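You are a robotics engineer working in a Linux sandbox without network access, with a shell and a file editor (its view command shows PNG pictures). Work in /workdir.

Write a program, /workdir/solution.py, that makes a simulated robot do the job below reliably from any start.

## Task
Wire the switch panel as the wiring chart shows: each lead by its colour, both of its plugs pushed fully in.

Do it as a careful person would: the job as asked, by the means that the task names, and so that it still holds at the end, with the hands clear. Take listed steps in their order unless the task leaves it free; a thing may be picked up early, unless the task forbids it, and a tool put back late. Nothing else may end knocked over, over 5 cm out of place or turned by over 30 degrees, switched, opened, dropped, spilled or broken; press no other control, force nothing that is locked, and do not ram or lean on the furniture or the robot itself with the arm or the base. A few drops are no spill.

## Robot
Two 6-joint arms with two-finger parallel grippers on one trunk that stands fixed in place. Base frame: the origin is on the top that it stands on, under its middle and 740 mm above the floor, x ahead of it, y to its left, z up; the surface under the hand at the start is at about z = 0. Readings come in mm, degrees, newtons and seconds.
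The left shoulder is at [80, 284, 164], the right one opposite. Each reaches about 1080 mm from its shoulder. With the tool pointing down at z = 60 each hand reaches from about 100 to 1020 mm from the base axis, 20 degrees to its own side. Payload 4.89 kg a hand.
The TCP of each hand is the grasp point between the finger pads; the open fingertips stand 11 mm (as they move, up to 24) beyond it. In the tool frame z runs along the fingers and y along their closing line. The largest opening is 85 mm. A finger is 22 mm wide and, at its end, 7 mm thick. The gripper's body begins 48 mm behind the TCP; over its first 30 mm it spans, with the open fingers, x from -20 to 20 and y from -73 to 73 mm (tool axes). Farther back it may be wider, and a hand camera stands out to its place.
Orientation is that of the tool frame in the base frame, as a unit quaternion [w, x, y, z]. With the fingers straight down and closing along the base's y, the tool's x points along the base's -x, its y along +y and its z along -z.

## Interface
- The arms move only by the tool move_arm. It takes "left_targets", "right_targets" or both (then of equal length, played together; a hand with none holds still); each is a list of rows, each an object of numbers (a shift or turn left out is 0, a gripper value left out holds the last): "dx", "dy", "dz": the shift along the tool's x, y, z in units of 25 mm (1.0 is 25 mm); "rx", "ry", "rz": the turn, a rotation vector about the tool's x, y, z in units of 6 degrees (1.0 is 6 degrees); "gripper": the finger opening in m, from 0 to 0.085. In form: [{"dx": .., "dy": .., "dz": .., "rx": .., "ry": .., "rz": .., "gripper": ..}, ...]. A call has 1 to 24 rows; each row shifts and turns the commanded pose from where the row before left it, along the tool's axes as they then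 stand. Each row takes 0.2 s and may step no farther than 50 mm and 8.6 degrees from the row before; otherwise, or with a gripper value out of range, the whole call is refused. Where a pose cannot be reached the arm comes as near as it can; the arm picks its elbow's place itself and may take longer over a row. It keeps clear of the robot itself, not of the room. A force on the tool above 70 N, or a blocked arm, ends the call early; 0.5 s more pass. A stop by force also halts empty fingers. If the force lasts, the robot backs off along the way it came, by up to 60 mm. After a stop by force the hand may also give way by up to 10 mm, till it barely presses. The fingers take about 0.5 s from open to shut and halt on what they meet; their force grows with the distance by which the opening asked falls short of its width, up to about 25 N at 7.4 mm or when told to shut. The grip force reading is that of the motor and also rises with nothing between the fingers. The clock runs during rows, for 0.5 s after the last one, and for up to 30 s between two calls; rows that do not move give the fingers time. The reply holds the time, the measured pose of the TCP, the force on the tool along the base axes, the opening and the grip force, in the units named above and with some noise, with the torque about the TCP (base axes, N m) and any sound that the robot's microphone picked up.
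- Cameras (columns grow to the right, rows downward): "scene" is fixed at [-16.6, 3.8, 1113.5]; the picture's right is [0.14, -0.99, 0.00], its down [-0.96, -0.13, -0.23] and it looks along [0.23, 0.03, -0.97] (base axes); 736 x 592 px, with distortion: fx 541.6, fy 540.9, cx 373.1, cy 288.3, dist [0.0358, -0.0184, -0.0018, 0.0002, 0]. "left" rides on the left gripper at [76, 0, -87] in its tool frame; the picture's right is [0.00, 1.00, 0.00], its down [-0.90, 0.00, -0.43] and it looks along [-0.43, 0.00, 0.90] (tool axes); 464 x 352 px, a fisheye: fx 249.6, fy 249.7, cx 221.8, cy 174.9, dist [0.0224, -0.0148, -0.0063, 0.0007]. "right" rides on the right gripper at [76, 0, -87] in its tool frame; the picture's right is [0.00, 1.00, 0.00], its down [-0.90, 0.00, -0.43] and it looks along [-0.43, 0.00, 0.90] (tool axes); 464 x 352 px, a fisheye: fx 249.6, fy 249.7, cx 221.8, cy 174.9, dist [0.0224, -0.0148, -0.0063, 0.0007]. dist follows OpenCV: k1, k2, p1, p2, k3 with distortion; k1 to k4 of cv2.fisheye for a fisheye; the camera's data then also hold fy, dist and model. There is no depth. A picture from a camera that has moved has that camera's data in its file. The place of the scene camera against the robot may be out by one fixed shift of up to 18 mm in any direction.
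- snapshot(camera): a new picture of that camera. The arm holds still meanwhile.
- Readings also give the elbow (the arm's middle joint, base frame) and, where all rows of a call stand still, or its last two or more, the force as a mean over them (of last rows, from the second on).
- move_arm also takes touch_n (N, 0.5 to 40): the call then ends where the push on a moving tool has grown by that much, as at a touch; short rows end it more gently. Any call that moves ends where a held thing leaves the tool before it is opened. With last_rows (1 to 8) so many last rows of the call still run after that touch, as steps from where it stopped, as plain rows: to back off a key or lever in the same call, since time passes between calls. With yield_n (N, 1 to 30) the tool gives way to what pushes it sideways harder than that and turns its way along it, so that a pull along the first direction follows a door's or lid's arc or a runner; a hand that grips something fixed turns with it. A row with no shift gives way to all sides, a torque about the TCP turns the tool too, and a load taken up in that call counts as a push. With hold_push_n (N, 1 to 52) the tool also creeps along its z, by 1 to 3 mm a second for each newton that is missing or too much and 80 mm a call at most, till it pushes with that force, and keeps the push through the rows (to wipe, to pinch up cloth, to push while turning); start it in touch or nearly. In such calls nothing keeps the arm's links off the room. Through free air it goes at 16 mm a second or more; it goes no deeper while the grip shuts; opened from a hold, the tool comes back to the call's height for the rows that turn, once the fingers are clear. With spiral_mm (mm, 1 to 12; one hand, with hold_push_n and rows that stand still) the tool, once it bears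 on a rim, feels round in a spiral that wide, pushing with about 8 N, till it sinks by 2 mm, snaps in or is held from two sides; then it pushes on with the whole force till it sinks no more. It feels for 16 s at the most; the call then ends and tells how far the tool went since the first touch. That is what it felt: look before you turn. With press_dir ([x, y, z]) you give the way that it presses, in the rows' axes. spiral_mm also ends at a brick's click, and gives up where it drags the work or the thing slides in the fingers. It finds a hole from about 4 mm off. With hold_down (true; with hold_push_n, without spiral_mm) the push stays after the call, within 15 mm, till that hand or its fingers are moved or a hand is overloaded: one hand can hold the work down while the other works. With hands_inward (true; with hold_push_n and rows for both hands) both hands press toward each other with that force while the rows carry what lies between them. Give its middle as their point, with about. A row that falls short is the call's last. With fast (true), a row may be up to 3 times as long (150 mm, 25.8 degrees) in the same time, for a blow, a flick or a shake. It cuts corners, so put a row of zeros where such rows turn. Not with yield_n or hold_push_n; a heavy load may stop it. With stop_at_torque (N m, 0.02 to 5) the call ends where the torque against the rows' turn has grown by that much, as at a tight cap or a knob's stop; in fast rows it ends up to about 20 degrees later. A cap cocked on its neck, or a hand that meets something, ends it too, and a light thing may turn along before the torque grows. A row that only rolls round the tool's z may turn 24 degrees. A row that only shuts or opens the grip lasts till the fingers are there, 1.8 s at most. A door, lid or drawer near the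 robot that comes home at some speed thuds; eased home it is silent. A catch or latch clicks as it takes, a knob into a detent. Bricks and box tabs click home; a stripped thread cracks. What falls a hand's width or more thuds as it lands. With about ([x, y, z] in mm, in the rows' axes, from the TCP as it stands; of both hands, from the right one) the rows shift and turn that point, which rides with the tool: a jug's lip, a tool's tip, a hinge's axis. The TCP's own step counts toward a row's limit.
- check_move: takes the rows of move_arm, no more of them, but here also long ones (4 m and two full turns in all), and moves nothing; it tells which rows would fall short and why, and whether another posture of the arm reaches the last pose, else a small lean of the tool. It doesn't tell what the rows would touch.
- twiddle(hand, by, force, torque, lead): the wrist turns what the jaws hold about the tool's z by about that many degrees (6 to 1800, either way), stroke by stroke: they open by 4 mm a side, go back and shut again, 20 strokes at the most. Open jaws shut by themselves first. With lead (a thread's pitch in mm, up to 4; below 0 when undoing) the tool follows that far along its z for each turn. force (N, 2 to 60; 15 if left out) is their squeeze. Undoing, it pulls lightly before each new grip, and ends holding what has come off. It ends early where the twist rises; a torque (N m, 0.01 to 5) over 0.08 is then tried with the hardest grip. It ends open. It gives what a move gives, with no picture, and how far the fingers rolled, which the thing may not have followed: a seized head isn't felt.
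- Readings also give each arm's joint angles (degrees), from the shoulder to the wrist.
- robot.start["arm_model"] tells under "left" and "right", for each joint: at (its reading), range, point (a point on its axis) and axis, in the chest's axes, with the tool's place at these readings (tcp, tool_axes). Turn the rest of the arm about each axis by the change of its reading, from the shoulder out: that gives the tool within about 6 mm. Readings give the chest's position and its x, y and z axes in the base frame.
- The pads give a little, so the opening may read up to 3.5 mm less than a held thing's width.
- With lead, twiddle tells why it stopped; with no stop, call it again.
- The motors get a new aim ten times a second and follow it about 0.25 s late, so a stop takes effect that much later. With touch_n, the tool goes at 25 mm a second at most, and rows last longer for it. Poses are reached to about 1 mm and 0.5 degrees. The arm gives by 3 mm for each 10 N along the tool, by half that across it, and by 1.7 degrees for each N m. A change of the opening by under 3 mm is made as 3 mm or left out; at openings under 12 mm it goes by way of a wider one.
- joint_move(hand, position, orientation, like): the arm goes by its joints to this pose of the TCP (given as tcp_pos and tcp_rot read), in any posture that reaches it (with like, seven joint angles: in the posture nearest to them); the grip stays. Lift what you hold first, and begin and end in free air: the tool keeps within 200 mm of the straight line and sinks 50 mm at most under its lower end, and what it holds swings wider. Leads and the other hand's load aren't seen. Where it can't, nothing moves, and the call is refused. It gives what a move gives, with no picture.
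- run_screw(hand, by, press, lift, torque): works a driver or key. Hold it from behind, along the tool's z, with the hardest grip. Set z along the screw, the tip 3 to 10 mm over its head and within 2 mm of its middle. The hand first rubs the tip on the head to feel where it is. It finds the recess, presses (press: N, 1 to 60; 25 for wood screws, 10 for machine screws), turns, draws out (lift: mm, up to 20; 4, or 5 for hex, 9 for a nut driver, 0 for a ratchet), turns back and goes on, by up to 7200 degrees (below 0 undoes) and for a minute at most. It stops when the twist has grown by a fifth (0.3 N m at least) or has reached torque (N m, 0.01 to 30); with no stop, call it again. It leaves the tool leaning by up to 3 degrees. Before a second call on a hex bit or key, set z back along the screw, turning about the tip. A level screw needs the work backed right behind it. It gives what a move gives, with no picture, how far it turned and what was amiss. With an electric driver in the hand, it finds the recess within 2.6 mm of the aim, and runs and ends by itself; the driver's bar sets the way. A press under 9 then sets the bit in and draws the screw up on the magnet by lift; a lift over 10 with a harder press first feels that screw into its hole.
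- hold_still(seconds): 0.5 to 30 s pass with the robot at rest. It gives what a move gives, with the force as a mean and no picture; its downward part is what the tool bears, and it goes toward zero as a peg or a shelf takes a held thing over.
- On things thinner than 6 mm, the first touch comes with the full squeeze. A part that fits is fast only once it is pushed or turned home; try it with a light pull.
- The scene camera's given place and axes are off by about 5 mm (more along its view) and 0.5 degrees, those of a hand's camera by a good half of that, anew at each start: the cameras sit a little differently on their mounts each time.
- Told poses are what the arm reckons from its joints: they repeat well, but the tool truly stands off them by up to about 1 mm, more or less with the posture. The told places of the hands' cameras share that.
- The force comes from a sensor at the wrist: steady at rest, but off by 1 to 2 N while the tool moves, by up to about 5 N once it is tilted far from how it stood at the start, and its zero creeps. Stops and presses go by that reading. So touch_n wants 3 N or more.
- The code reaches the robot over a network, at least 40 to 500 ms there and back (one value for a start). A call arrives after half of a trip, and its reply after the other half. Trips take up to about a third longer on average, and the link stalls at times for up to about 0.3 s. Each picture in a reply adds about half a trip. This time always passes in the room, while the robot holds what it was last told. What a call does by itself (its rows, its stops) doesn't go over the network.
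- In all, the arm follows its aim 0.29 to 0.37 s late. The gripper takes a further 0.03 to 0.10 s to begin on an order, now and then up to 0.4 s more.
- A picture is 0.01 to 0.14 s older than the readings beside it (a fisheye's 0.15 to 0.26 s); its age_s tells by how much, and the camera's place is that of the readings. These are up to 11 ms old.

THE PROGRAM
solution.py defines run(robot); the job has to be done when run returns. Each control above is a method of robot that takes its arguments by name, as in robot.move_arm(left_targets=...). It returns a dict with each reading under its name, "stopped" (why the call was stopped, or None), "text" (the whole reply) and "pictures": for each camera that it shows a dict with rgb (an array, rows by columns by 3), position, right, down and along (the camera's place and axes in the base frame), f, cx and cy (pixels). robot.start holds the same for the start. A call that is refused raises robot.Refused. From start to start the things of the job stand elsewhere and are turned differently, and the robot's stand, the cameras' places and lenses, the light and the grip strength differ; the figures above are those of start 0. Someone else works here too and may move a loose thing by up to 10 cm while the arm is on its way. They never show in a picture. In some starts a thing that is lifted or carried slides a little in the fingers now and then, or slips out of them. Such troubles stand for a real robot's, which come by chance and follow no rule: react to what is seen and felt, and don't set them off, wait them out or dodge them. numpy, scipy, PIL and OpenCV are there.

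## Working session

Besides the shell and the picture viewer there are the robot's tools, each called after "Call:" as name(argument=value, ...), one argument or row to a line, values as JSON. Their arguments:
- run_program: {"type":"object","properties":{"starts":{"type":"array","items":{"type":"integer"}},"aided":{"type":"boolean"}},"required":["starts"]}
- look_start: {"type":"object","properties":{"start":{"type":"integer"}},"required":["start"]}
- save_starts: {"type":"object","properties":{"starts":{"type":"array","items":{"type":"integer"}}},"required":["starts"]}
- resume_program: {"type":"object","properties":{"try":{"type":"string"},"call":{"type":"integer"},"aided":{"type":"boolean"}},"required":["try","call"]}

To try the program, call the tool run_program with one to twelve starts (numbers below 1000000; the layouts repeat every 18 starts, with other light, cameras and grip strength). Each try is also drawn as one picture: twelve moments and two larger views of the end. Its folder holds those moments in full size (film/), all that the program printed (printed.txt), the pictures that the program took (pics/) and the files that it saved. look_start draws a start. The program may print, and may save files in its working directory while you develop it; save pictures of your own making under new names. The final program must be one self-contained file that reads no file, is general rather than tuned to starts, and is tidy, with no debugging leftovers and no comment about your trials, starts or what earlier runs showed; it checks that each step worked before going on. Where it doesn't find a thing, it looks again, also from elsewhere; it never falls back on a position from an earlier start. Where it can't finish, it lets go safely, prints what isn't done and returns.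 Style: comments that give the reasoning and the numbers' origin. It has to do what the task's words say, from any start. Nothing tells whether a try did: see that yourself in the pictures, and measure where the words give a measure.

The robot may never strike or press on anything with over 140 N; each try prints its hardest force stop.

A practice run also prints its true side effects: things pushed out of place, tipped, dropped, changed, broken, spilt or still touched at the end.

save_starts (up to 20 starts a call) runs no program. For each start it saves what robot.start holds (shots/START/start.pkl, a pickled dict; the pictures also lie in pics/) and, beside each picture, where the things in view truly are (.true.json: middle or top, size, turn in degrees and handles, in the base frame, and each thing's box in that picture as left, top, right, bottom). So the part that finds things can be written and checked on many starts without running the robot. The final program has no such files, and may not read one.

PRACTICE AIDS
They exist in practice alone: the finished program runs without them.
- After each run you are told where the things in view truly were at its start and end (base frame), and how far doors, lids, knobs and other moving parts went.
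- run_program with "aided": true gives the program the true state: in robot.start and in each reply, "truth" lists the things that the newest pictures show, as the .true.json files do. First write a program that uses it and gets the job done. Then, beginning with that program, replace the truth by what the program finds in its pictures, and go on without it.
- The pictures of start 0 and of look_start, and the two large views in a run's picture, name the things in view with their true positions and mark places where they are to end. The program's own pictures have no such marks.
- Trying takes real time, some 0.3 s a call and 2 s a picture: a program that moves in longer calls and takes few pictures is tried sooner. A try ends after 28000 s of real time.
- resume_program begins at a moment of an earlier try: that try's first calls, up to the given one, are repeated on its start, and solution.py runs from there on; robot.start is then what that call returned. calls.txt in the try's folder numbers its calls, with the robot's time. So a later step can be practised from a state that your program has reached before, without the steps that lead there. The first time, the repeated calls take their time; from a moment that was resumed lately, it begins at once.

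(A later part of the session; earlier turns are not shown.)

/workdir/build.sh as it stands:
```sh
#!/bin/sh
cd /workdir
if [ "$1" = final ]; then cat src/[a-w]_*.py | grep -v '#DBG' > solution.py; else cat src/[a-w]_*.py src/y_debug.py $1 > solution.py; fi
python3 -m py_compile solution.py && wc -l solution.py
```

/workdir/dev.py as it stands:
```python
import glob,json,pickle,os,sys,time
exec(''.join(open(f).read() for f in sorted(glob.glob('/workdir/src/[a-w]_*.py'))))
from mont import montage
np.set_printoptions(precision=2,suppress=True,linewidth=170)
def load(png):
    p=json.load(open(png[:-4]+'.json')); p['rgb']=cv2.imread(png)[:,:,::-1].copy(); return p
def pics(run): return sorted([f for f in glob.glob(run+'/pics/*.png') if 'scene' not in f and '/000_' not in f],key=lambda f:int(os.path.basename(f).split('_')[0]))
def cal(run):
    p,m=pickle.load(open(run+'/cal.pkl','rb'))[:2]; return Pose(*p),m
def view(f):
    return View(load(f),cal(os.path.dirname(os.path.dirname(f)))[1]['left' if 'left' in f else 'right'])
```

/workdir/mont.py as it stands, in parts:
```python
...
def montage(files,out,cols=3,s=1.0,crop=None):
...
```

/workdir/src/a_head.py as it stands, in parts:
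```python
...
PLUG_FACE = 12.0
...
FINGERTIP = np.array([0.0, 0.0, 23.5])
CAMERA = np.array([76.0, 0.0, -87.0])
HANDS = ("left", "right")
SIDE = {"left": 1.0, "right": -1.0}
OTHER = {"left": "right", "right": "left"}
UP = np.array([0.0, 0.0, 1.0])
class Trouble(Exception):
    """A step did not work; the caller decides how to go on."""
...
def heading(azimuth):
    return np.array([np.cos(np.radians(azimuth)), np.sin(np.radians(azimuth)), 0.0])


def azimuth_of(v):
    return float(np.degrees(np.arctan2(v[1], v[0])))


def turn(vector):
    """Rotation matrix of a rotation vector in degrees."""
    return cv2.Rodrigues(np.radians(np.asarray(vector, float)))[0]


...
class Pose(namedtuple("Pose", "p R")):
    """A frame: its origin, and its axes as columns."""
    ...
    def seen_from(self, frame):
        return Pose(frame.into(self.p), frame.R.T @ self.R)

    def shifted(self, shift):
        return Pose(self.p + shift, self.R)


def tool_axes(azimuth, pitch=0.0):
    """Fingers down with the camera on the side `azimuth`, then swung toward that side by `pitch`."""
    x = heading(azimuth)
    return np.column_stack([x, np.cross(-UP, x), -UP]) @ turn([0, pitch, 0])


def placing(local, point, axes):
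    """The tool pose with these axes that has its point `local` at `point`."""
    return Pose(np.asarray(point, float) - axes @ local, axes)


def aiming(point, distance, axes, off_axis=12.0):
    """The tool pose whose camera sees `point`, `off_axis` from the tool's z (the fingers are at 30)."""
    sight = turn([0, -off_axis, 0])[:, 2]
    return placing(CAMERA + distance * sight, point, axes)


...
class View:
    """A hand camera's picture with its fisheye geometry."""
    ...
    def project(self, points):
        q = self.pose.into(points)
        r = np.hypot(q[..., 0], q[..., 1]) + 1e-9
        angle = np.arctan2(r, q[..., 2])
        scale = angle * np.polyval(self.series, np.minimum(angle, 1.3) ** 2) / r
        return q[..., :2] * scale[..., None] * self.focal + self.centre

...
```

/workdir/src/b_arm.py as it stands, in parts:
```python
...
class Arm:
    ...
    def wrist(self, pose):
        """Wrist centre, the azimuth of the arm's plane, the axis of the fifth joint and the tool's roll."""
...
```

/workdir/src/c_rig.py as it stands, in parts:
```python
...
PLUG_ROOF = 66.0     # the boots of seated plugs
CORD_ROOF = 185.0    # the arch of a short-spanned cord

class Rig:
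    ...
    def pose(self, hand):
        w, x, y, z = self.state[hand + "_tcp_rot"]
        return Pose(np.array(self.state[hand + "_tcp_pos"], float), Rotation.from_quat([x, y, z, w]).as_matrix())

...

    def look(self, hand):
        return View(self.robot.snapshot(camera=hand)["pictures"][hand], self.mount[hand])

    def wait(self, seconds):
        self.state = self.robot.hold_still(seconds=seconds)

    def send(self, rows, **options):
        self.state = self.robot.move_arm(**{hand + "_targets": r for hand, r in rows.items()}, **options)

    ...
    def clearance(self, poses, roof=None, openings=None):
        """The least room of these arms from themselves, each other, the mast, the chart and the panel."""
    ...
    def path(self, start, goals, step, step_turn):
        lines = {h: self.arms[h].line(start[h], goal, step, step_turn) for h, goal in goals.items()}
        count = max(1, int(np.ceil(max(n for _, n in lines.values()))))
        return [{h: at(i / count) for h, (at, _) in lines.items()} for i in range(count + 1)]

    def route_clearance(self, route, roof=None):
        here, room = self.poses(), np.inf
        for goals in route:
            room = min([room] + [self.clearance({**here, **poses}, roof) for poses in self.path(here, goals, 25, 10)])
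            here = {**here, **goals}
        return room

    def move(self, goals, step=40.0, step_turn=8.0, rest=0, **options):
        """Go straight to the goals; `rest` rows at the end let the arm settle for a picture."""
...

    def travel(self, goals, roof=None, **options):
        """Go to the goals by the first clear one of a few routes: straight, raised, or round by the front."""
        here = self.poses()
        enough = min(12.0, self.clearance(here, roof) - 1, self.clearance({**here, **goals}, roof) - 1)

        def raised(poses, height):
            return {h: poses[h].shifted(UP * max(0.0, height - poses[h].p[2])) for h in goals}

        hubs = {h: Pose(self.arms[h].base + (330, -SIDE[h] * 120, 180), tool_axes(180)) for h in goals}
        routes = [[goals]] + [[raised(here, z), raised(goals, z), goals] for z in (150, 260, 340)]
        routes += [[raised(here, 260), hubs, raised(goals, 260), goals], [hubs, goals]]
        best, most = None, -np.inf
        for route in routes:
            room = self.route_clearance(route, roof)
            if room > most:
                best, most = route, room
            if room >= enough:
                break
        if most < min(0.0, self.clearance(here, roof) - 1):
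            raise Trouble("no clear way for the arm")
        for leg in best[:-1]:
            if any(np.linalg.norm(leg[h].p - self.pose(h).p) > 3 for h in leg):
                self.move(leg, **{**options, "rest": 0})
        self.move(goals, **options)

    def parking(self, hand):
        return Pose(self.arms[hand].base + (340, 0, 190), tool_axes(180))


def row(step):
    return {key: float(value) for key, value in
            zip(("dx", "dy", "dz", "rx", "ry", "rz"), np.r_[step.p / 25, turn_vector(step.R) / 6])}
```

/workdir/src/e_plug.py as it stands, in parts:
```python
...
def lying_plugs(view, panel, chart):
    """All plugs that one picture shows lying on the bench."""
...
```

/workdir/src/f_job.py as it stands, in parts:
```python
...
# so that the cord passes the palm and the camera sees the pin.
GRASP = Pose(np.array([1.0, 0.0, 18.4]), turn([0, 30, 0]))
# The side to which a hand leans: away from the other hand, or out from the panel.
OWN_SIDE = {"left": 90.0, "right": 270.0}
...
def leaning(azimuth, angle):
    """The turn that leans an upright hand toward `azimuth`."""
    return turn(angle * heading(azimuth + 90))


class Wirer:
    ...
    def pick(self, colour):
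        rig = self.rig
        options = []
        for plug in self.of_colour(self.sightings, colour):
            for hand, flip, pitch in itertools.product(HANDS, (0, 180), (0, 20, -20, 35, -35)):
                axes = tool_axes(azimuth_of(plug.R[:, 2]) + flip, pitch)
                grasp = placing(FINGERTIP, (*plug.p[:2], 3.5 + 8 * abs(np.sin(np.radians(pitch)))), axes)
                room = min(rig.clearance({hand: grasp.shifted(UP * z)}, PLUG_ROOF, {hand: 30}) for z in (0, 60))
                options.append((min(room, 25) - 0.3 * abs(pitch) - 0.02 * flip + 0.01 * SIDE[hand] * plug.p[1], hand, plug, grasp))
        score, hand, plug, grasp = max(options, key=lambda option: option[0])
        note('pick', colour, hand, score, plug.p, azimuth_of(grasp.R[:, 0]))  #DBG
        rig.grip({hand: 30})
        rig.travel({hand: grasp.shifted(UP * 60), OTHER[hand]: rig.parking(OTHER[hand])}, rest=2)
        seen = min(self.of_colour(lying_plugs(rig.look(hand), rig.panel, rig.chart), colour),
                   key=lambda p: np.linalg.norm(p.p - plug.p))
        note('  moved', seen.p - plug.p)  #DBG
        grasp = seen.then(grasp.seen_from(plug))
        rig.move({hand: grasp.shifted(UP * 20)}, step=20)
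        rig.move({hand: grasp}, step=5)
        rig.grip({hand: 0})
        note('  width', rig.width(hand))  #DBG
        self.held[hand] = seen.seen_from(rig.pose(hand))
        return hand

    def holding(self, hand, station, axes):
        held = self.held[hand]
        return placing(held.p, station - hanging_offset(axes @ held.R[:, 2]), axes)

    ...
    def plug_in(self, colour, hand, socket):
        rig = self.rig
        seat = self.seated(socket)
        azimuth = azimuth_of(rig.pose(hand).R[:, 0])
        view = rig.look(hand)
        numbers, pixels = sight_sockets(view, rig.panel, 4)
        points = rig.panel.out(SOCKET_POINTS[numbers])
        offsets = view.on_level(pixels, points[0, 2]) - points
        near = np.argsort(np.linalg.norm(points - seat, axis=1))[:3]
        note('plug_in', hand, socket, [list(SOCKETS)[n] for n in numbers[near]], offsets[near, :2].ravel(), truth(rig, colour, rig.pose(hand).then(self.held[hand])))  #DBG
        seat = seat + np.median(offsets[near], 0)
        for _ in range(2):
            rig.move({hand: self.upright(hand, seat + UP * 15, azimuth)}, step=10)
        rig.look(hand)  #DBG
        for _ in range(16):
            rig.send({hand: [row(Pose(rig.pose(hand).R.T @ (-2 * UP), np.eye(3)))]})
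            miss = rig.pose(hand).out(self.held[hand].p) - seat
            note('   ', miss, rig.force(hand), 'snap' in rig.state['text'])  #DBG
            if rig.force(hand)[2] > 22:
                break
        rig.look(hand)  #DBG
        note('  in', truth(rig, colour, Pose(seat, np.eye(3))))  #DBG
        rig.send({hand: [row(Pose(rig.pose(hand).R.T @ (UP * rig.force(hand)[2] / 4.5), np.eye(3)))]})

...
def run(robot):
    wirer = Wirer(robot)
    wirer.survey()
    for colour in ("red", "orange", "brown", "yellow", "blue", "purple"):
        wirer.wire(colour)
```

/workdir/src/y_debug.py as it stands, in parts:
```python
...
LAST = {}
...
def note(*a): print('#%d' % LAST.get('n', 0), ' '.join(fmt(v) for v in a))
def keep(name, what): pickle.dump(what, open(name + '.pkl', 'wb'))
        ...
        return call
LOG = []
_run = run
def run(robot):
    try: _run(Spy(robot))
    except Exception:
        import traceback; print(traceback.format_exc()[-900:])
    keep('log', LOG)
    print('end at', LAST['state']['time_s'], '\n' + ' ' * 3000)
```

View /workdir/runs/008_start0/film.png

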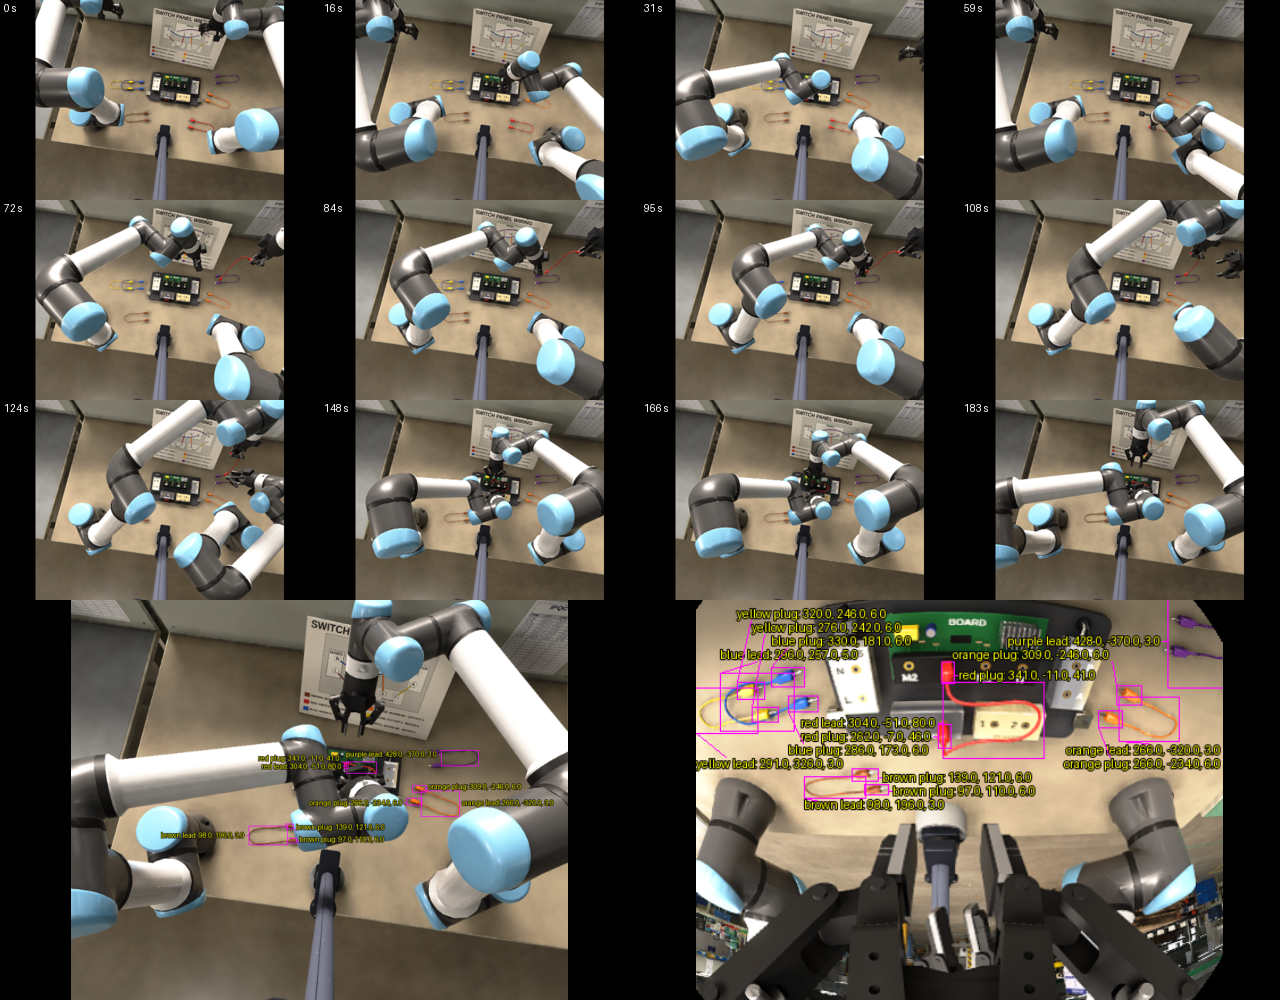

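```bash
cd /workdir; cat >> dev.py <<'E'
def runof(prefix): return glob.glob(f'/workdir/runs/{prefix}')[0] if '_' in prefix else sorted(glob.glob(f'/workdir/runs/{prefix}*'))[0]
def log(run):
    out={}
    for n,cam,p,state,truth in pickle.load(open(run+'/log.pkl','rb')):
        p=dict(p); p['rgb']=cv2.imdecode(p['rgb'],1); out[n]=(cam,p,state,truth)
    return out
def lview(run,L,n): return View(L[n][1],cal(run)[1][L[n][0]])
def tool(L,n,h=None):
    h=h or L[n][0]; s=L[n][2]; w,x,y,z=s[h+'_tcp_rot']; return Pose(np.array(s[h+'_tcp_pos'],float),Rotation.from_quat([x,y,z,w]).as_matrix())
E
cat > m.py <<'E'
from dev import *
r,s=sys.argv[1].split(':'); run=f'runs/{int(r):03d}_start{s}'; L=log(run); cols=int(sys.argv[2]); sc=float(sys.argv[3]); crop=None; ims=[]
for a in sys.argv[4:]:
    if a.startswith('c='): crop=[int(v) for v in a[2:].split(',')]
for a in sys.argv[4:]:
    if a.startswith('c='): continue
    lo,hi=(a.split('-')+[a])[:2]
    for n in L:
        if int(lo)<=n<=int(hi):
            im=L[n][1]['rgb'][:,:,::-1]
            if crop: im=im[crop[1]:crop[3],crop[0]:crop[2]]
            im=im.copy(); cv2.putText(im,f'{n}{L[n][0][0]}',(3,14),0,0.5,(0,255,0),1); ims.append(im)
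montage(ims,'v/a.png',cols,sc)
E
python3 m.py 8:0 3 1 73-111
```

```text
(no output)
```

View /workdir/v/a.png

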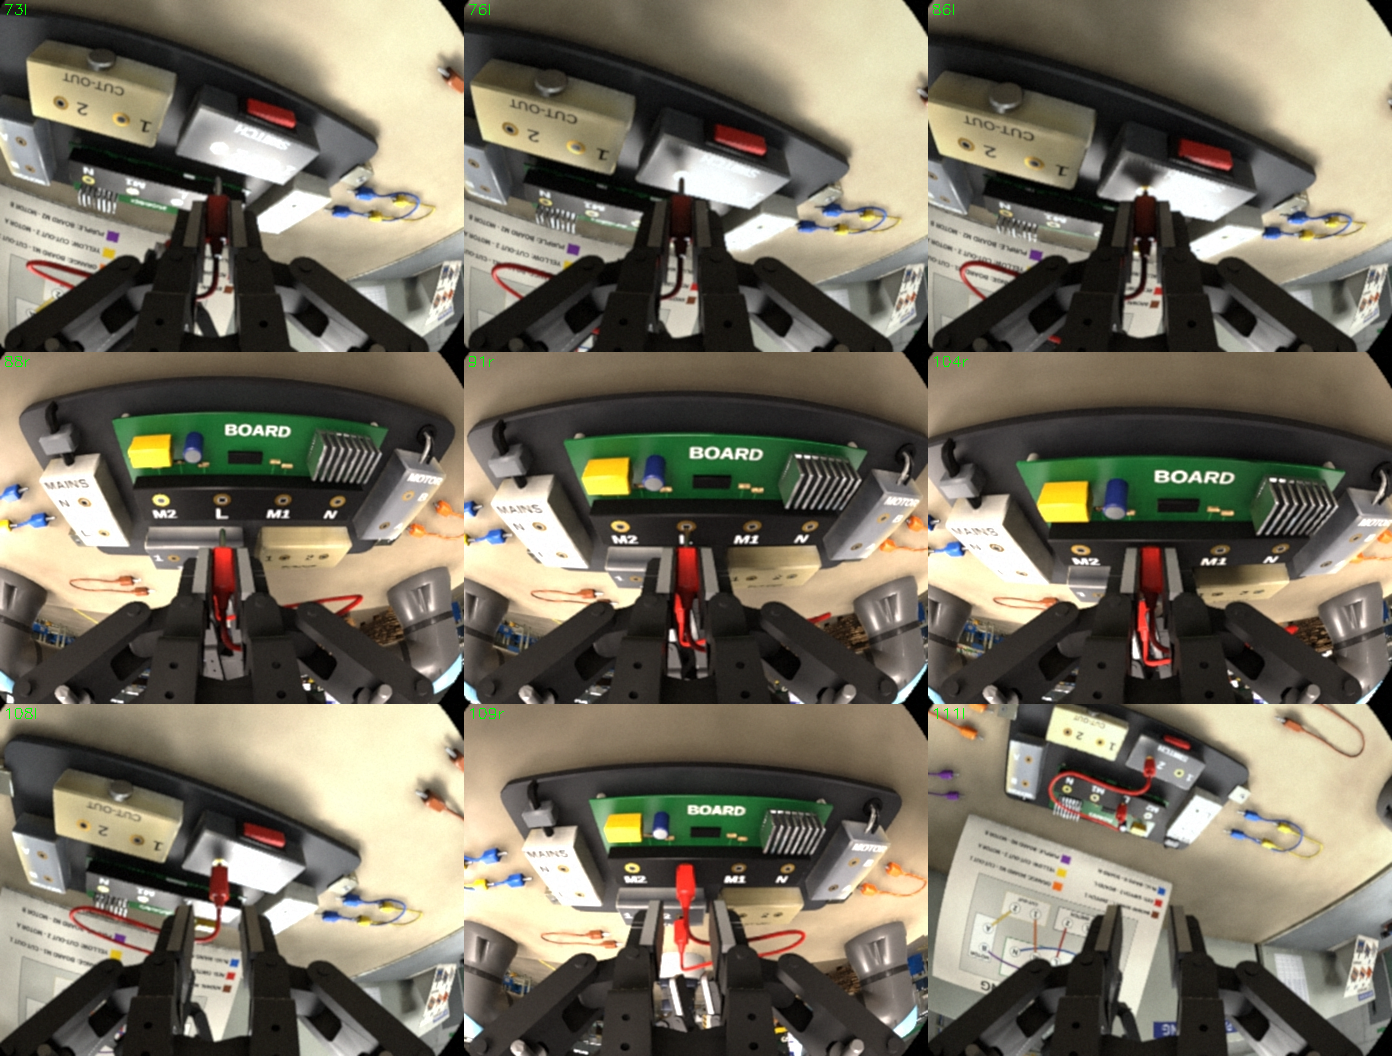

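```bash
cd /workdir; python3 - <<'E'
f='/workdir/src/c_rig.py'; s=open(f).read()
a=s.index("    def travel(self"); b=s.index("    def parking(self")
s=s[:a]+'''    def routes(self, goals):
        """Ways to the goals, the plainest first: straight, raised, by the front, and one hand after the other."""
        here = self.poses()

        def raised(poses, height):
            return {h: poses[h].shifted(UP * max(0.0, height - poses[h].p[2])) for h in goals}

        yield [goals]
        for height in (150, 260, 340):
            yield [raised(here, height), raised(goals, height), goals]
        for inward in (120, 0):
            places = {h: self.arms[h].base * (1, 1, 0) + (330, -SIDE[h] * inward, max(340, here[h].p[2])) for h in goals}
            hubs = [{h: Pose(places[h], poses[h].R) for h in goals} for poses in (here, goals)]
            square = [{h: Pose(places[h], tool_axes(180)) for h in goals}]
            for middle in (square, hubs):
                yield [raised(here, 150), *middle, raised(goals, 150), goals]
                yield [*middle, goals]

    def best_route(self, goals, roof=None):
        """The first route that is about as clear as its ends, else the clearest, and its clearance."""
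        here = self.poses()
        enough = min(12.0, self.clearance(here, roof) - 1, self.clearance({**here, **goals}, roof) - 1)
        routes = self.routes(goals)
        if len(goals) == 2:
            alone = {h: list(self.routes({h: goals[h]})) for h in HANDS}
            routes = itertools.chain(routes, (a + b for h in HANDS for a in alone[h] for b in alone[OTHER[h]]))
        best, most = None, -np.inf
        for route in routes:
            room = self.route_clearance(route, roof, most)
            if room > most:
                best, most = route, room
            if room >= enough:
                break
        return best, most

    def travel(self, goals, roof=None, **options):
        route, room = self.best_route(goals, roof)
        if room < min(0.0, self.clearance(self.poses(), roof) - 1):
            raise Trouble("no clear way for the arm")
        for leg in route[:-1]:
            if any(np.linalg.norm(leg[h].out(CAMERA) - self.pose(h).out(CAMERA)) > 3 for h in leg):
                self.move(leg, **{**options, "rest": 0})
        self.move(route[-1], **options)

'''+s[b:]
s=s.replace('''    def route_clearance(self, route, roof=None):
        here, room = self.poses(), np.inf
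        for goals in route:
            room = min([room] + [self.clearance({**here, **poses}, roof) for poses in self.path(here, goals, 25, 10)])
            here = {**here, **goals}
        return room
''','''    def route_clearance(self, route, roof=None, hopeless=-np.inf):
        here, room = self.poses(), np.inf
        for goals in route:
            for poses in self.path(here, goals, 25, 10):
                room = min(room, self.clearance({**here, **poses}, roof))
                if room <= hopeless:
                    return room
            here = {**here, **goals}
        return room
''')
s=s.replace('''    def look(self, hand):''','''    def wrench(self, hand):
        return np.array([self.state[hand + "_ft_force"], self.state[hand + "_wrist_torque"]], float)

    def nudge(self, hand, shift, spin=(0, 0, 0), about=None):
        """Shift the commanded pose, turn it about a point, and stand still for a steady force reading."""
        here, axes = self.pose(hand), turn(spin)
        about = here.p if about is None else about
        aim = Pose(about + shift + axes @ (here.p - about), axes @ here.R)
        self.send({hand: [row(aim.seen_from(here)), {}, {}]})

    def look(self, hand):''')
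s=s.replace("CORD_ROOF = 185.0","CORD_ROOF = 160.0")
open(f,'w').write(s)
f='/workdir/src/f_job.py'; s=open(f).read()
s=s.replace("[1.0, 0.0, 18.4]","[1.0, 0.0, 19.5]")
a=s.index("        for _ in range(16):"); b=s.index("        rig.look(hand)  #DBG\n        note('  in'")
s=s[:a]+'''        rig.wait(0.5)
        zero = rig.wrench(hand)
        shift, spin, mouth = -2 * UP, np.zeros(3), seat - UP * (PLUG_FACE + 3)
        for _ in range(22):
            rig.nudge(hand, shift, spin, mouth)
            force, torque = rig.wrench(hand) - zero
            torque = torque - np.cross(mouth - rig.pose(hand).p, force) / 1000
            miss = rig.pose(hand).out(self.held[hand].p) - seat
            note('   ', miss, force, torque * 1000, 'snap' in rig.state['text'])  #DBG
            shift = np.r_[0.12 * force[:2], -np.clip((24 - force[2]) / 4, 0, 2)]
            spin = np.clip(5 * torque * (1, 1, 0), -0.8, 0.8)
            if force[2] > 22 and np.linalg.norm(spin) < 0.3:
                break
'''+s[b:]
s=s.replace('''room = min(rig.clearance({hand: grasp.shifted(UP * z)}, PLUG_ROOF, {hand: 30}) for z in (0, 60))''','''room = min(rig.clearance({hand: grasp.shifted(UP * z), OTHER[hand]: rig.parking(OTHER[hand])}, PLUG_ROOF, {hand: 30}) for z in (0, 60))''')
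s=s.replace("0.01 * SIDE[hand] * plug.p[1]","0.02 * SIDE[hand] * plug.p[1]")
s=s.replace("OTHER[hand]: rig.parking(OTHER[hand])}, rest=2)\n        seen","OTHER[hand]: rig.parking(OTHER[hand])}, min(rig.roof, 110), rest=2)\n        seen")
s=s.replace('("red", "orange", "brown", "yellow", "blue", "purple")','("brown", "yellow", "blue", "purple", "red", "orange")')
open(f,'w').write(s)
f='/workdir/src/y_debug.py'; s=open(f).read()
s=s.replace("LOG = []\n",'''LOG = []
MARKS = {}
def marked(name):
    f = getattr(Wirer, name)
    def g(self, *a, **k):
        with np.printoptions(precision=6, threshold=10**6):
            MARKS.setdefault((LAST.get('n', 0), name), repr(({k: v for k, v in vars(self).items() if k != 'rig' and 'View' not in repr(v)},
                {k: v for k, v in vars(self.rig).items() if k not in ('robot', 'state', 'arms')}, a, self.rig.robot.start.get('arm_model'))))
        return f(self, *a, **k)
    setattr(Wirer, name, g)
for name in ('wire', 'pick', 'hang', 'catch', 'swap', 'carry', 'plug_in'):
    if hasattr(Wirer, name): marked(name)
''').replace("    keep('log', LOG)\n","    keep('log', LOG); keep('marks', MARKS)\n")
open(f,'w').write(s)
E
./build.sh
```

```text
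1035 solution.py
```

Call:
run_program(
  starts=[0,1,2,3],
  aided=true,
)

```text
start 0: the program ran to its end; ended at 112 s after 58 calls; force stops 0; side effects: sp brown a is still touched; picture: runs/009_start0/film.png
truly, at the start (base frame, mm): brown lead middle [98.0, 196.0, 3.0]; brown plug middle [97.0, 110.0, 6.0], turned -73.0 degrees; brown plug middle [139.0, 121.0, 6.0], turned -81.0 degrees; red lead middle [101.0, -234.0, 3.0]; red plug middle [89.0, -149.0, 6.0], turned -97.0 degrees; red plug middle [133.0, -154.0, 6.0], turned -95.0 degrees; blue lead middle [296.0, 257.0, 5.0]; blue plug middle [286.0, 173.0, 6.0], turned -161.0 degrees; blue plug middle [330.0, 181.0, 6.0], turned 1.0 degrees; orange lead middle [266.0, -320.0, 3.0]; orange plug middle [266.0, -234.0, 6.0], turned -111.0 degrees; orange plug middle [309.0, -246.0, 6.0], turned -107.0 degrees; yellow lead middle [291.0, 326.0, 3.0]; yellow plug middle [276.0, 242.0, 6.0], turned -80.0 degrees; yellow plug middle [320.0, 246.0, 6.0], turned -137.0 degrees; purple lead middle [428.0, -370.0, 3.0]
truly, at the end (base frame, mm): brown lead middle [304.0, 224.0, 293.0]; brown plug middle [320.0, 187.0, 366.0], turned -90.0 degrees; brown plug middle [309.0, 233.0, 150.0], turned 133.0 degrees; red lead middle [101.0, -234.0, 3.0]; red plug middle [89.0, -149.0, 6.0], turned -97.0 degrees; red plug middle [133.0, -154.0, 6.0], turned -95.0 degrees; blue lead middle [296.0, 257.0, 5.0]; blue plug middle [286.0, 173.0, 6.0], turned -161.0 degrees; blue plug middle [330.0, 181.0, 6.0], turned 1.0 degrees; orange lead middle [266.0, -320.0, 3.0]; orange plug middle [266.0, -234.0, 6.0], turned -111.0 degrees; orange plug middle [309.0, -246.0, 6.0], turned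 -107.0 degrees; yellow lead middle [291.0, 326.0, 3.0]; yellow plug middle [276.0, 242.0, 6.0], turned -80.0 degrees; yellow plug middle [320.0, 246.0, 6.0], turned -137.0 degrees; purple lead middle [428.0, -370.0, 3.0]

start 1: the program ran to its end; ended at 108 s after 59 calls; force stops 0; side effects: sp brown b is still touched; picture: runs/009_start1/film.png
truly, at the start (base frame, mm): brown lead middle [144.0, 189.0, 3.0]; brown plug middle [119.0, 107.0, 6.0], turned -89.0 degrees; brown plug middle [163.0, 106.0, 6.0], turned -97.0 degrees; red lead middle [169.0, -315.0, 3.0]; red plug middle [149.0, -232.0, 6.0], turned -92.0 degrees; red plug middle [193.0, -233.0, 6.0], turned -90.0 degrees; blue lead middle [312.0, 312.0, 3.0]; blue plug middle [308.0, 226.0, 6.0], turned -76.0 degrees; blue plug middle [351.0, 235.0, 6.0], turned -81.0 degrees; orange lead middle [276.0, -364.0, 3.0]; orange plug middle [230.0, -292.0, 6.0], turned -78.0 degrees; orange plug middle [272.0, -279.0, 6.0], turned -74.0 degrees; yellow lead middle [383.0, 254.0, 3.0]; yellow plug middle [359.0, 171.0, 6.0], turned -98.0 degrees; yellow plug middle [403.0, 171.0, 6.0], turned -97.0 degrees; purple lead middle [464.0, -377.0, 3.0]
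truly, at the end (base frame, mm): brown lead middle [335.0, 226.0, 290.0]; brown plug middle [330.0, 235.0, 148.0], turned 51.0 degrees; brown plug middle [320.0, 186.0, 365.0], turned -90.0 degrees; red lead middle [169.0, -315.0, 3.0]; red plug middle [149.0, -232.0, 6.0], turned -92.0 degrees; red plug middle [193.0, -233.0, 6.0], turned -90.0 degrees; blue lead middle [312.0, 312.0, 3.0]; blue plug middle [308.0, 226.0, 6.0], turned -76.0 degrees; blue plug middle [351.0, 235.0, 6.0], turned -81.0 degrees; orange lead middle [276.0, -364.0, 3.0]; orange plug middle [230.0, -292.0, 6.0], turned -78.0 degrees; orange plug middle [272.0, -279.0, 6.0], turned -74.0 degrees; yellow lead middle [383.0, 254.0, 3.0]; yellow plug middle [359.0, 171.0, 6.0], turned -98.0 degrees; yellow plug middle [403.0, 171.0, 6.0], turned -97.0 degrees; purple lead middle [464.0, -377.0, 3.0]

start 2: the program ran to its end; ended at 100 s after 58 calls; force stops 0; side effects: sp brown a is still touched; picture: runs/009_start2/film.png
truly, at the start (base frame, mm): brown lead middle [95.0, 240.0, 3.0]; brown plug middle [118.0, 157.0, 6.0], turned -95.0 degrees; red lead middle [194.0, -311.0, 3.0]; red plug middle [219.0, -229.0, 6.0], turned -122.0 degrees; red plug middle [256.0, -252.0, 6.0], turned -120.0 degrees; blue lead middle [190.0, 257.0, 3.0]; blue plug middle [173.0, 173.0, 6.0], turned -84.0 degrees; blue plug middle [217.0, 176.0, 6.0], turned -89.0 degrees; orange lead middle [378.0, -345.0, 3.0]; orange plug middle [309.0, -294.0, 6.0], turned -43.0 degrees; orange plug middle [343.0, -266.0, 6.0], turned -54.0 degrees; yellow lead middle [413.0, 307.0, 3.0]; yellow plug middle [437.0, 225.0, 6.0], turned -60.0 degrees; yellow plug middle [475.0,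 247.0, 6.0], turned -65.0 degrees; purple lead middle [406.0, -318.0, 4.0]; purple plug middle [398.0, -231.0, 6.0], turned -38.0 degrees
truly, at the end (base frame, mm): brown lead middle [305.0, 224.0, 294.0]; brown plug middle [320.0, 186.0, 366.0], turned -90.0 degrees; brown plug middle [310.0, 233.0, 151.0], turned 131.0 degrees; red lead middle [194.0, -311.0, 3.0]; red plug middle [219.0, -229.0, 6.0], turned -122.0 degrees; red plug middle [256.0, -252.0, 6.0], turned -120.0 degrees; blue lead middle [190.0, 257.0, 3.0]; blue plug middle [173.0, 173.0, 6.0], turned -84.0 degrees; blue plug middle [217.0, 176.0, 6.0], turned -89.0 degrees; orange lead middle [378.0, -345.0, 3.0]; orange plug middle [309.0, -294.0, 6.0], turned -43.0 degrees; orange plug middle [343.0, -266.0, 6.0], turned -54.0 degrees; yellow lead middle [413.0, 307.0, 3.0]; yellow plug middle [437.0, 225.0, 6.0], turned -60.0 degrees; yellow plug middle [475.0, 247.0, 6.0], turned -65.0 degrees; purple lead middle [406.0, -318.0, 4.0]

start 3: the program ran to its end; ended at 106 s after 58 calls; force stops 0; side effects: sp brown b is still touched; picture: runs/009_start3/film.png
truly, at the start (base frame, mm): brown lead middle [211.0, 297.0, 4.0]; brown plug middle [146.0, 240.0, 6.0], turned -73.0 degrees; brown plug middle [183.0, 216.0, 6.0], turned -74.0 degrees; red lead middle [123.0, -196.0, 3.0]; red plug middle [80.0, -122.0, 6.0], turned -75.0 degrees; red plug middle [122.0, -110.0, 6.0], turned -73.0 degrees; blue lead middle [243.0, 332.0, 3.0]; blue plug middle [255.0, 248.0, 6.0], turned -67.0 degrees; blue plug middle [296.0, 265.0, 6.0], turned -68.0 degrees; orange lead middle [260.0, -304.0, 3.0]; orange plug middle [222.0, -227.0, 6.0], turned -84.0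 degrees; orange plug middle [265.0, -218.0, 6.0], turned -80.0 degrees; yellow lead middle [444.0, 307.0, 3.0]; yellow plug middle [457.0, 222.0, 6.0], turned -68.0 degrees; yellow plug middle [497.0, 239.0, 6.0], turned -73.0 degrees; purple lead middle [402.0, -327.0, 3.0]
truly, at the end (base frame, mm): brown lead middle [379.0, 266.0, 292.0]; brown plug middle [378.0, 274.0, 149.0], turned 32.0 degrees; brown plug middle [361.0, 235.0, 365.0], turned -89.0 degrees; red lead middle [123.0, -196.0, 3.0]; red plug middle [80.0, -122.0, 6.0], turned -75.0 degrees; red plug middle [122.0, -110.0, 6.0], turned -73.0 degrees; blue lead middle [208.0, 303.0, 18.0]; blue plug middle [251.0, 245.0, 9.0], turned 36.0 degrees; blue plug middle [290.0, 264.0, 6.0], turned 63.0 degrees; orange plug middle [222.0, -227.0, 6.0], turned -84.0 degrees; orange plug middle [265.0, -218.0, 6.0], turned -80.0 degrees; yellow lead middle [444.0, 307.0, 3.0]; yellow plug middle [457.0, 222.0, 6.0], turned -68.0 degrees; yellow plug middle [497.0, 239.0, 6.0], turned -73.0 degrees; purple plug middle [426.0, -245.0, 6.0], turned -93.0 degrees
```

```bash
cd /workdir; cat > p.sh <<'E'
#!/bin/bash
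# p.sh run [start] [grep pattern]
for r in runs/$(printf %03d $1)_start${2:-*}; do echo "== $r"; grep -v '^ *$' $r/printed.txt | grep -v '^ *[~^]*$' | grep -E -- "${3:-.}" | cut -c1-${W:-170}; done
E
chmod +x p.sh; ./p.sh 9 0; ./p.sh 9 '[123]' 'width|Trouble|rough'
```

```text
== runs/009_start0
#23 sightings (blu blu bro bro ora ora ora ora pur pur red red)
#23 pick brown left 27.09 [137.6 124.5 6.0] -78.00
#26   moved [1.2 0.1 0.0]
#29   width 12.10
#29 hang 27.66 [320.0 235.4 150.0]
#41 catch right rough [2.5 0.0 2.5] [-0.04 0.09 -0.99] TRUE d=[0.54 -0.48 -0.51] tilt 3 yaw -74.0
#41   fit [3.2 -0.7 3.0] [0.03 0.05 -1.00] 16.39 0.03 TRUE d=[-0.25 0.26 -0.99] tilt 3 yaw -74.0
#44   fit [3.2 -0.6 3.0] [0.02 0.05 -1.00] 16.66 0.03 TRUE d=[-0.3 0.2 -1.0] tilt 3 yaw -74.0
#46   fit [3.2 -0.7 3.0] [0.02 0.05 -1.00] 14.04 0.03 TRUE d=[-0.2 0.2 -1.0] tilt 3 yaw -74.0
#49   width 12.10 [0.9 -0.0 19.6] [-0.25 0.23 0.30] TRUE d=[0.8 0.2 -1.0] tilt 3 yaw -76.0
#49 swap 61.32
Traceback (most recent call last):
  File "solution.py", line 1031, in run
    try: _run(Spy(robot))
  File "solution.py", line 981, in run
    wirer.wire(colour)
  File "solution.py", line 1025, in g
    return f(self, *a, **k)
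  File "solution.py", line 965, in wire
    self.catch(colour, hand, station)
  File "solution.py", line 1025, in g
    return f(self, *a, **k)
  File "solution.py", line 861, in catch
    rig.travel({hand: aiming(station, 200, tool_axes(OWN_SIDE[hand] + swing, -30), 25)}, CORD_ROOF - 40, rest=3)
  File "solution.py", line 422, in travel
    raise Trouble("no clear way for the arm")
<run_path>.Trouble: no clear way for the arm
end at 111.4 
== runs/009_start1
#29   width 11.80
#41 catch right rough [-10.0 0.0 0.0] [-0.04 0.09 -0.99] TRUE d=[1.0 -0.0 -1.0] tilt 3 yaw -108.0
#49   width 11.80 [0.7 -0.4 19.1] [0.09 0.26 0.03] TRUE d=[-0.62 0.36 -0.10] tilt 4 yaw -106.0
    raise Trouble("no clear way for the arm")
<run_path>.Trouble: no clear way for the arm
== runs/009_start2
#29   width 12.00
#41 catch right rough [2.5 0.0 2.5] [0.06 0.09 -0.99] TRUE d=[0.44 -0.42 0.49] tilt 3 yaw -73.0
#49   width 12.00 [1.6 0.6 19.1] [-0.25 0.11 -0.04] TRUE d=[0.51 -0.03 0.19] tilt 3 yaw -75.0
    raise Trouble("no clear way for the arm")
<run_path>.Trouble: no clear way for the arm
== runs/009_start3
#29   width 12.00
#41 catch right rough [-10.0 -2.5 2.5] [-0.10 0.01 -0.99] TRUE d=[1.1 -0.5 -1.5] tilt 4 yaw -109.0
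#49   width 12.50 [0.9 -0.2 19.0] [-0.26 -0.08 -0.07] TRUE d=[0.0 -0.5 -1.5] tilt 4 yaw -104.0
    raise Trouble("no clear way for the arm")
<run_path>.Trouble: no clear way for the arm
```

```bash
cd /workdir; cat >> dev.py <<'E'
from numpy import array, float64, float32
class Fake: pass
def restore(run,n=None):
    M=pickle.load(open(run+'/marks.pkl','rb')); key=max([k for k in M if n is None or k[0]<=n],key=lambda k:k[0])
    w,r,a,model=eval(M[key][0] if isinstance(M[key],tuple) else M[key]); f=Fake(); f.start=pickle.load(open(f"shots/{int(run.split('start')[1])%18}/start.pkl",'rb')); f.start['arm_model']=model
    W=Wirer(f); vars(W).update(w); vars(W.rig).update(r)
    if isinstance(M[key],tuple): W.rig.state=M[key][1]
    return W,key,a
def setpose(rig,h,p):
    x,y,z,w=Rotation.from_matrix(p.R).as_quat(); rig.state[h+'_tcp_pos']=p.p; rig.state[h+'_tcp_rot']=[w,x,y,z]
E
python3 - <<'E'
f='/workdir/src/y_debug.py'; s=open(f).read()
s=s.replace("name), repr(({k: v","name), (repr(({k: v").replace("self.rig.robot.start.get('arm_model'))))","self.rig.robot.start.get('arm_model'))), {a: b for a, b in self.rig.state.items() if a != 'pictures'}))")
open(f,'w').write(s)
E
cat > t9.py <<'E'
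from dev import *
run='runs/009_start0'; W,key,a=restore(run); print(key,a); rig=W.rig; L=log(run)
for h in HANDS: setpose(rig,h,tool(L,49,h)); rig.state[h+'_gripper_width']=12
giver,taker,station='left','right',a[2]
high = W.holding(taker, station, tool_axes(OWN_SIDE[taker]))
low = placing(FINGERTIP, high.out(FINGERTIP) + 160 * heading(OWN_SIDE[giver]) - 120 * UP, leaning(OWN_SIDE[giver], 20) @ rig.pose(giver).R)
setpose(rig,taker,high); setpose(rig,giver,low)
g={giver: aiming(station, 200, tool_axes(90-35, -30), 25)}
for p in rig.path(rig.poses(),g,25,20): print(p['left'].p,round(azimuth_of(p['left'].R[:,0])),round(rig.arms['left'].wrist(p['left'])[3]),round(rig.clearance({**rig.poses(),**p},120)),round(rig.clearance(p,120)))
E
python3 t9.py
```

```text
(52, 'catch') ('brown', 'left', array([320.  , 235.38, 150.  ]))
[319.47 359.95 263.62] 90 -138 66 66
[327.43 340.01 254.77] 81 -138 74 74
[335.38 320.04 245.78] 73 -139 75 75
[343.33 300.05 236.65] 64 -141 75 75
[351.27 280.03 227.37] 55 -144 75 75
```

```bash
cd /workdir; cat > t10.py <<'E'
from dev import *
ims=[]
for run in ['runs/009_start0','runs/009_start1','runs/009_start2','runs/009_start3']:
    W,key,a=restore(run); rig=W.rig; L=log(run); o=[]
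    for n in [n for n in L if n<=23][4:6]+[n for n in L if n<=23][9:]:
        v=lview(run,L,n)
        for s in lying_plugs(v,rig.panel,rig.chart):
            if min(s.misfits,key=s.misfits.get) in ('yellow','orange'):
                u=v.project(s.pose.p).astype(int); im=cv2.copyMakeBorder(v.rgb,30,30,30,30,0)[u[1]:u[1]+60,u[0]:u[0]+60,::-1]; ims.append(im.copy())
                print(run[-1],n,s.pose.p[:2].round(),'y %.2f o %.2f'%(s.misfits['yellow'],s.misfits['orange']),v.rgb[u[1],u[0]],np.median(im.reshape(-1,3),0)[::-1])
montage(ims,'v/a.png',8,2.5)
E
python3 t10.py
```

```text
0 11 [ 307. -250.] y 0.22 o 0.04 [255 206  87] [247. 208. 165.]
0 11 [ 266. -237.] y 0.15 o 0.10 [255 233 120] [254. 226. 178.]
0 21 [320. 250.] y 0.14 o 0.19 [242 252 102] [199. 183. 150.]
0 21 [276. 245.] y 0.17 o 0.18 [237 248 116] [208. 191. 156.]
0 23 [318. 250.] y 0.17 o 0.12 [216 193  65] [211. 196. 164.]
0 23 [276. 246.] y 0.14 o 0.14 [255 251 118] [220. 204. 168.]
1 11 [ 273. -281.] y 0.30 o 0.07 [238 160  74] [197. 171. 139.]
1 11 [ 231. -294.] y 0.26 o 0.07 [236 152  63] [158. 130.  76.]
1 13 [ 229. -294.] y 0.30 o 0.06 [255 173  85] [207. 181. 148.]
1 13 [ 271. -281.] y 0.33 o 0.07 [255 163  76] [219. 193. 158.]
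1 13 [359. 175.] y 0.14 o 0.21 [230 213  81] [195. 181. 149.]
1 21 [403. 174.] y 0.05 o 0.29 [255 254  68] [198. 177. 142.]
1 21 [359. 175.] y 0.07 o 0.29 [255 255  62] [202. 180. 143.]
1 23 [359. 175.] y 0.10 o 0.15 [255 253  96] [220. 198. 158.]
1 23 [402. 174.] y 0.06 o 0.18 [255 254  89] [210. 189. 152.]
2 11 [ 344. -268.] y 0.32 o 0.12 [255 146  56] [176. 153. 132.]
2 11 [ 311. -297.] y 0.34 o 0.15 [255 154  58] [198. 166. 144.]
2 13 [ 311. -295.] y 0.29 o 0.04 [255 193 100] [222. 191. 167.]
2 13 [ 344. -267.] y 0.28 o 0.05 [255 174  87] [201. 176. 154.]
2 21 [433. 228.] y 0.03 o 0.27 [240 220  64] [166. 156. 134.]
2 21 [471. 250.] y 0.10 o 0.29 [244 232  79] [157. 147. 127.]
2 23 [432. 229.] y 0.18 o 0.34 [180 156  32] [170. 160. 139.]
2 23 [468. 251.] y 0.34 o 0.44 [105  83   0] [160. 150. 130.]
3 11 [ 266. -222.] y 0.30 o 0.04 [246 159  68] [196. 170. 133.]
3 13 [ 221. -231.] y 0.31 o 0.05 [255 167  78] [212. 186. 147.]
3 13 [ 264. -221.] y 0.32 o 0.06 [255 165  78] [210. 184. 145.]
3 21 [456. 225.] y 0.01 o 0.24 [255 255  77] [199. 183. 143.]
3 21 [497. 242.] y 0.04 o 0.28 [255 254  71] [186. 171. 133.]
3 23 [456. 226.] y 0.22 o 0.36 [172 142   9] [181. 166. 130.]
```

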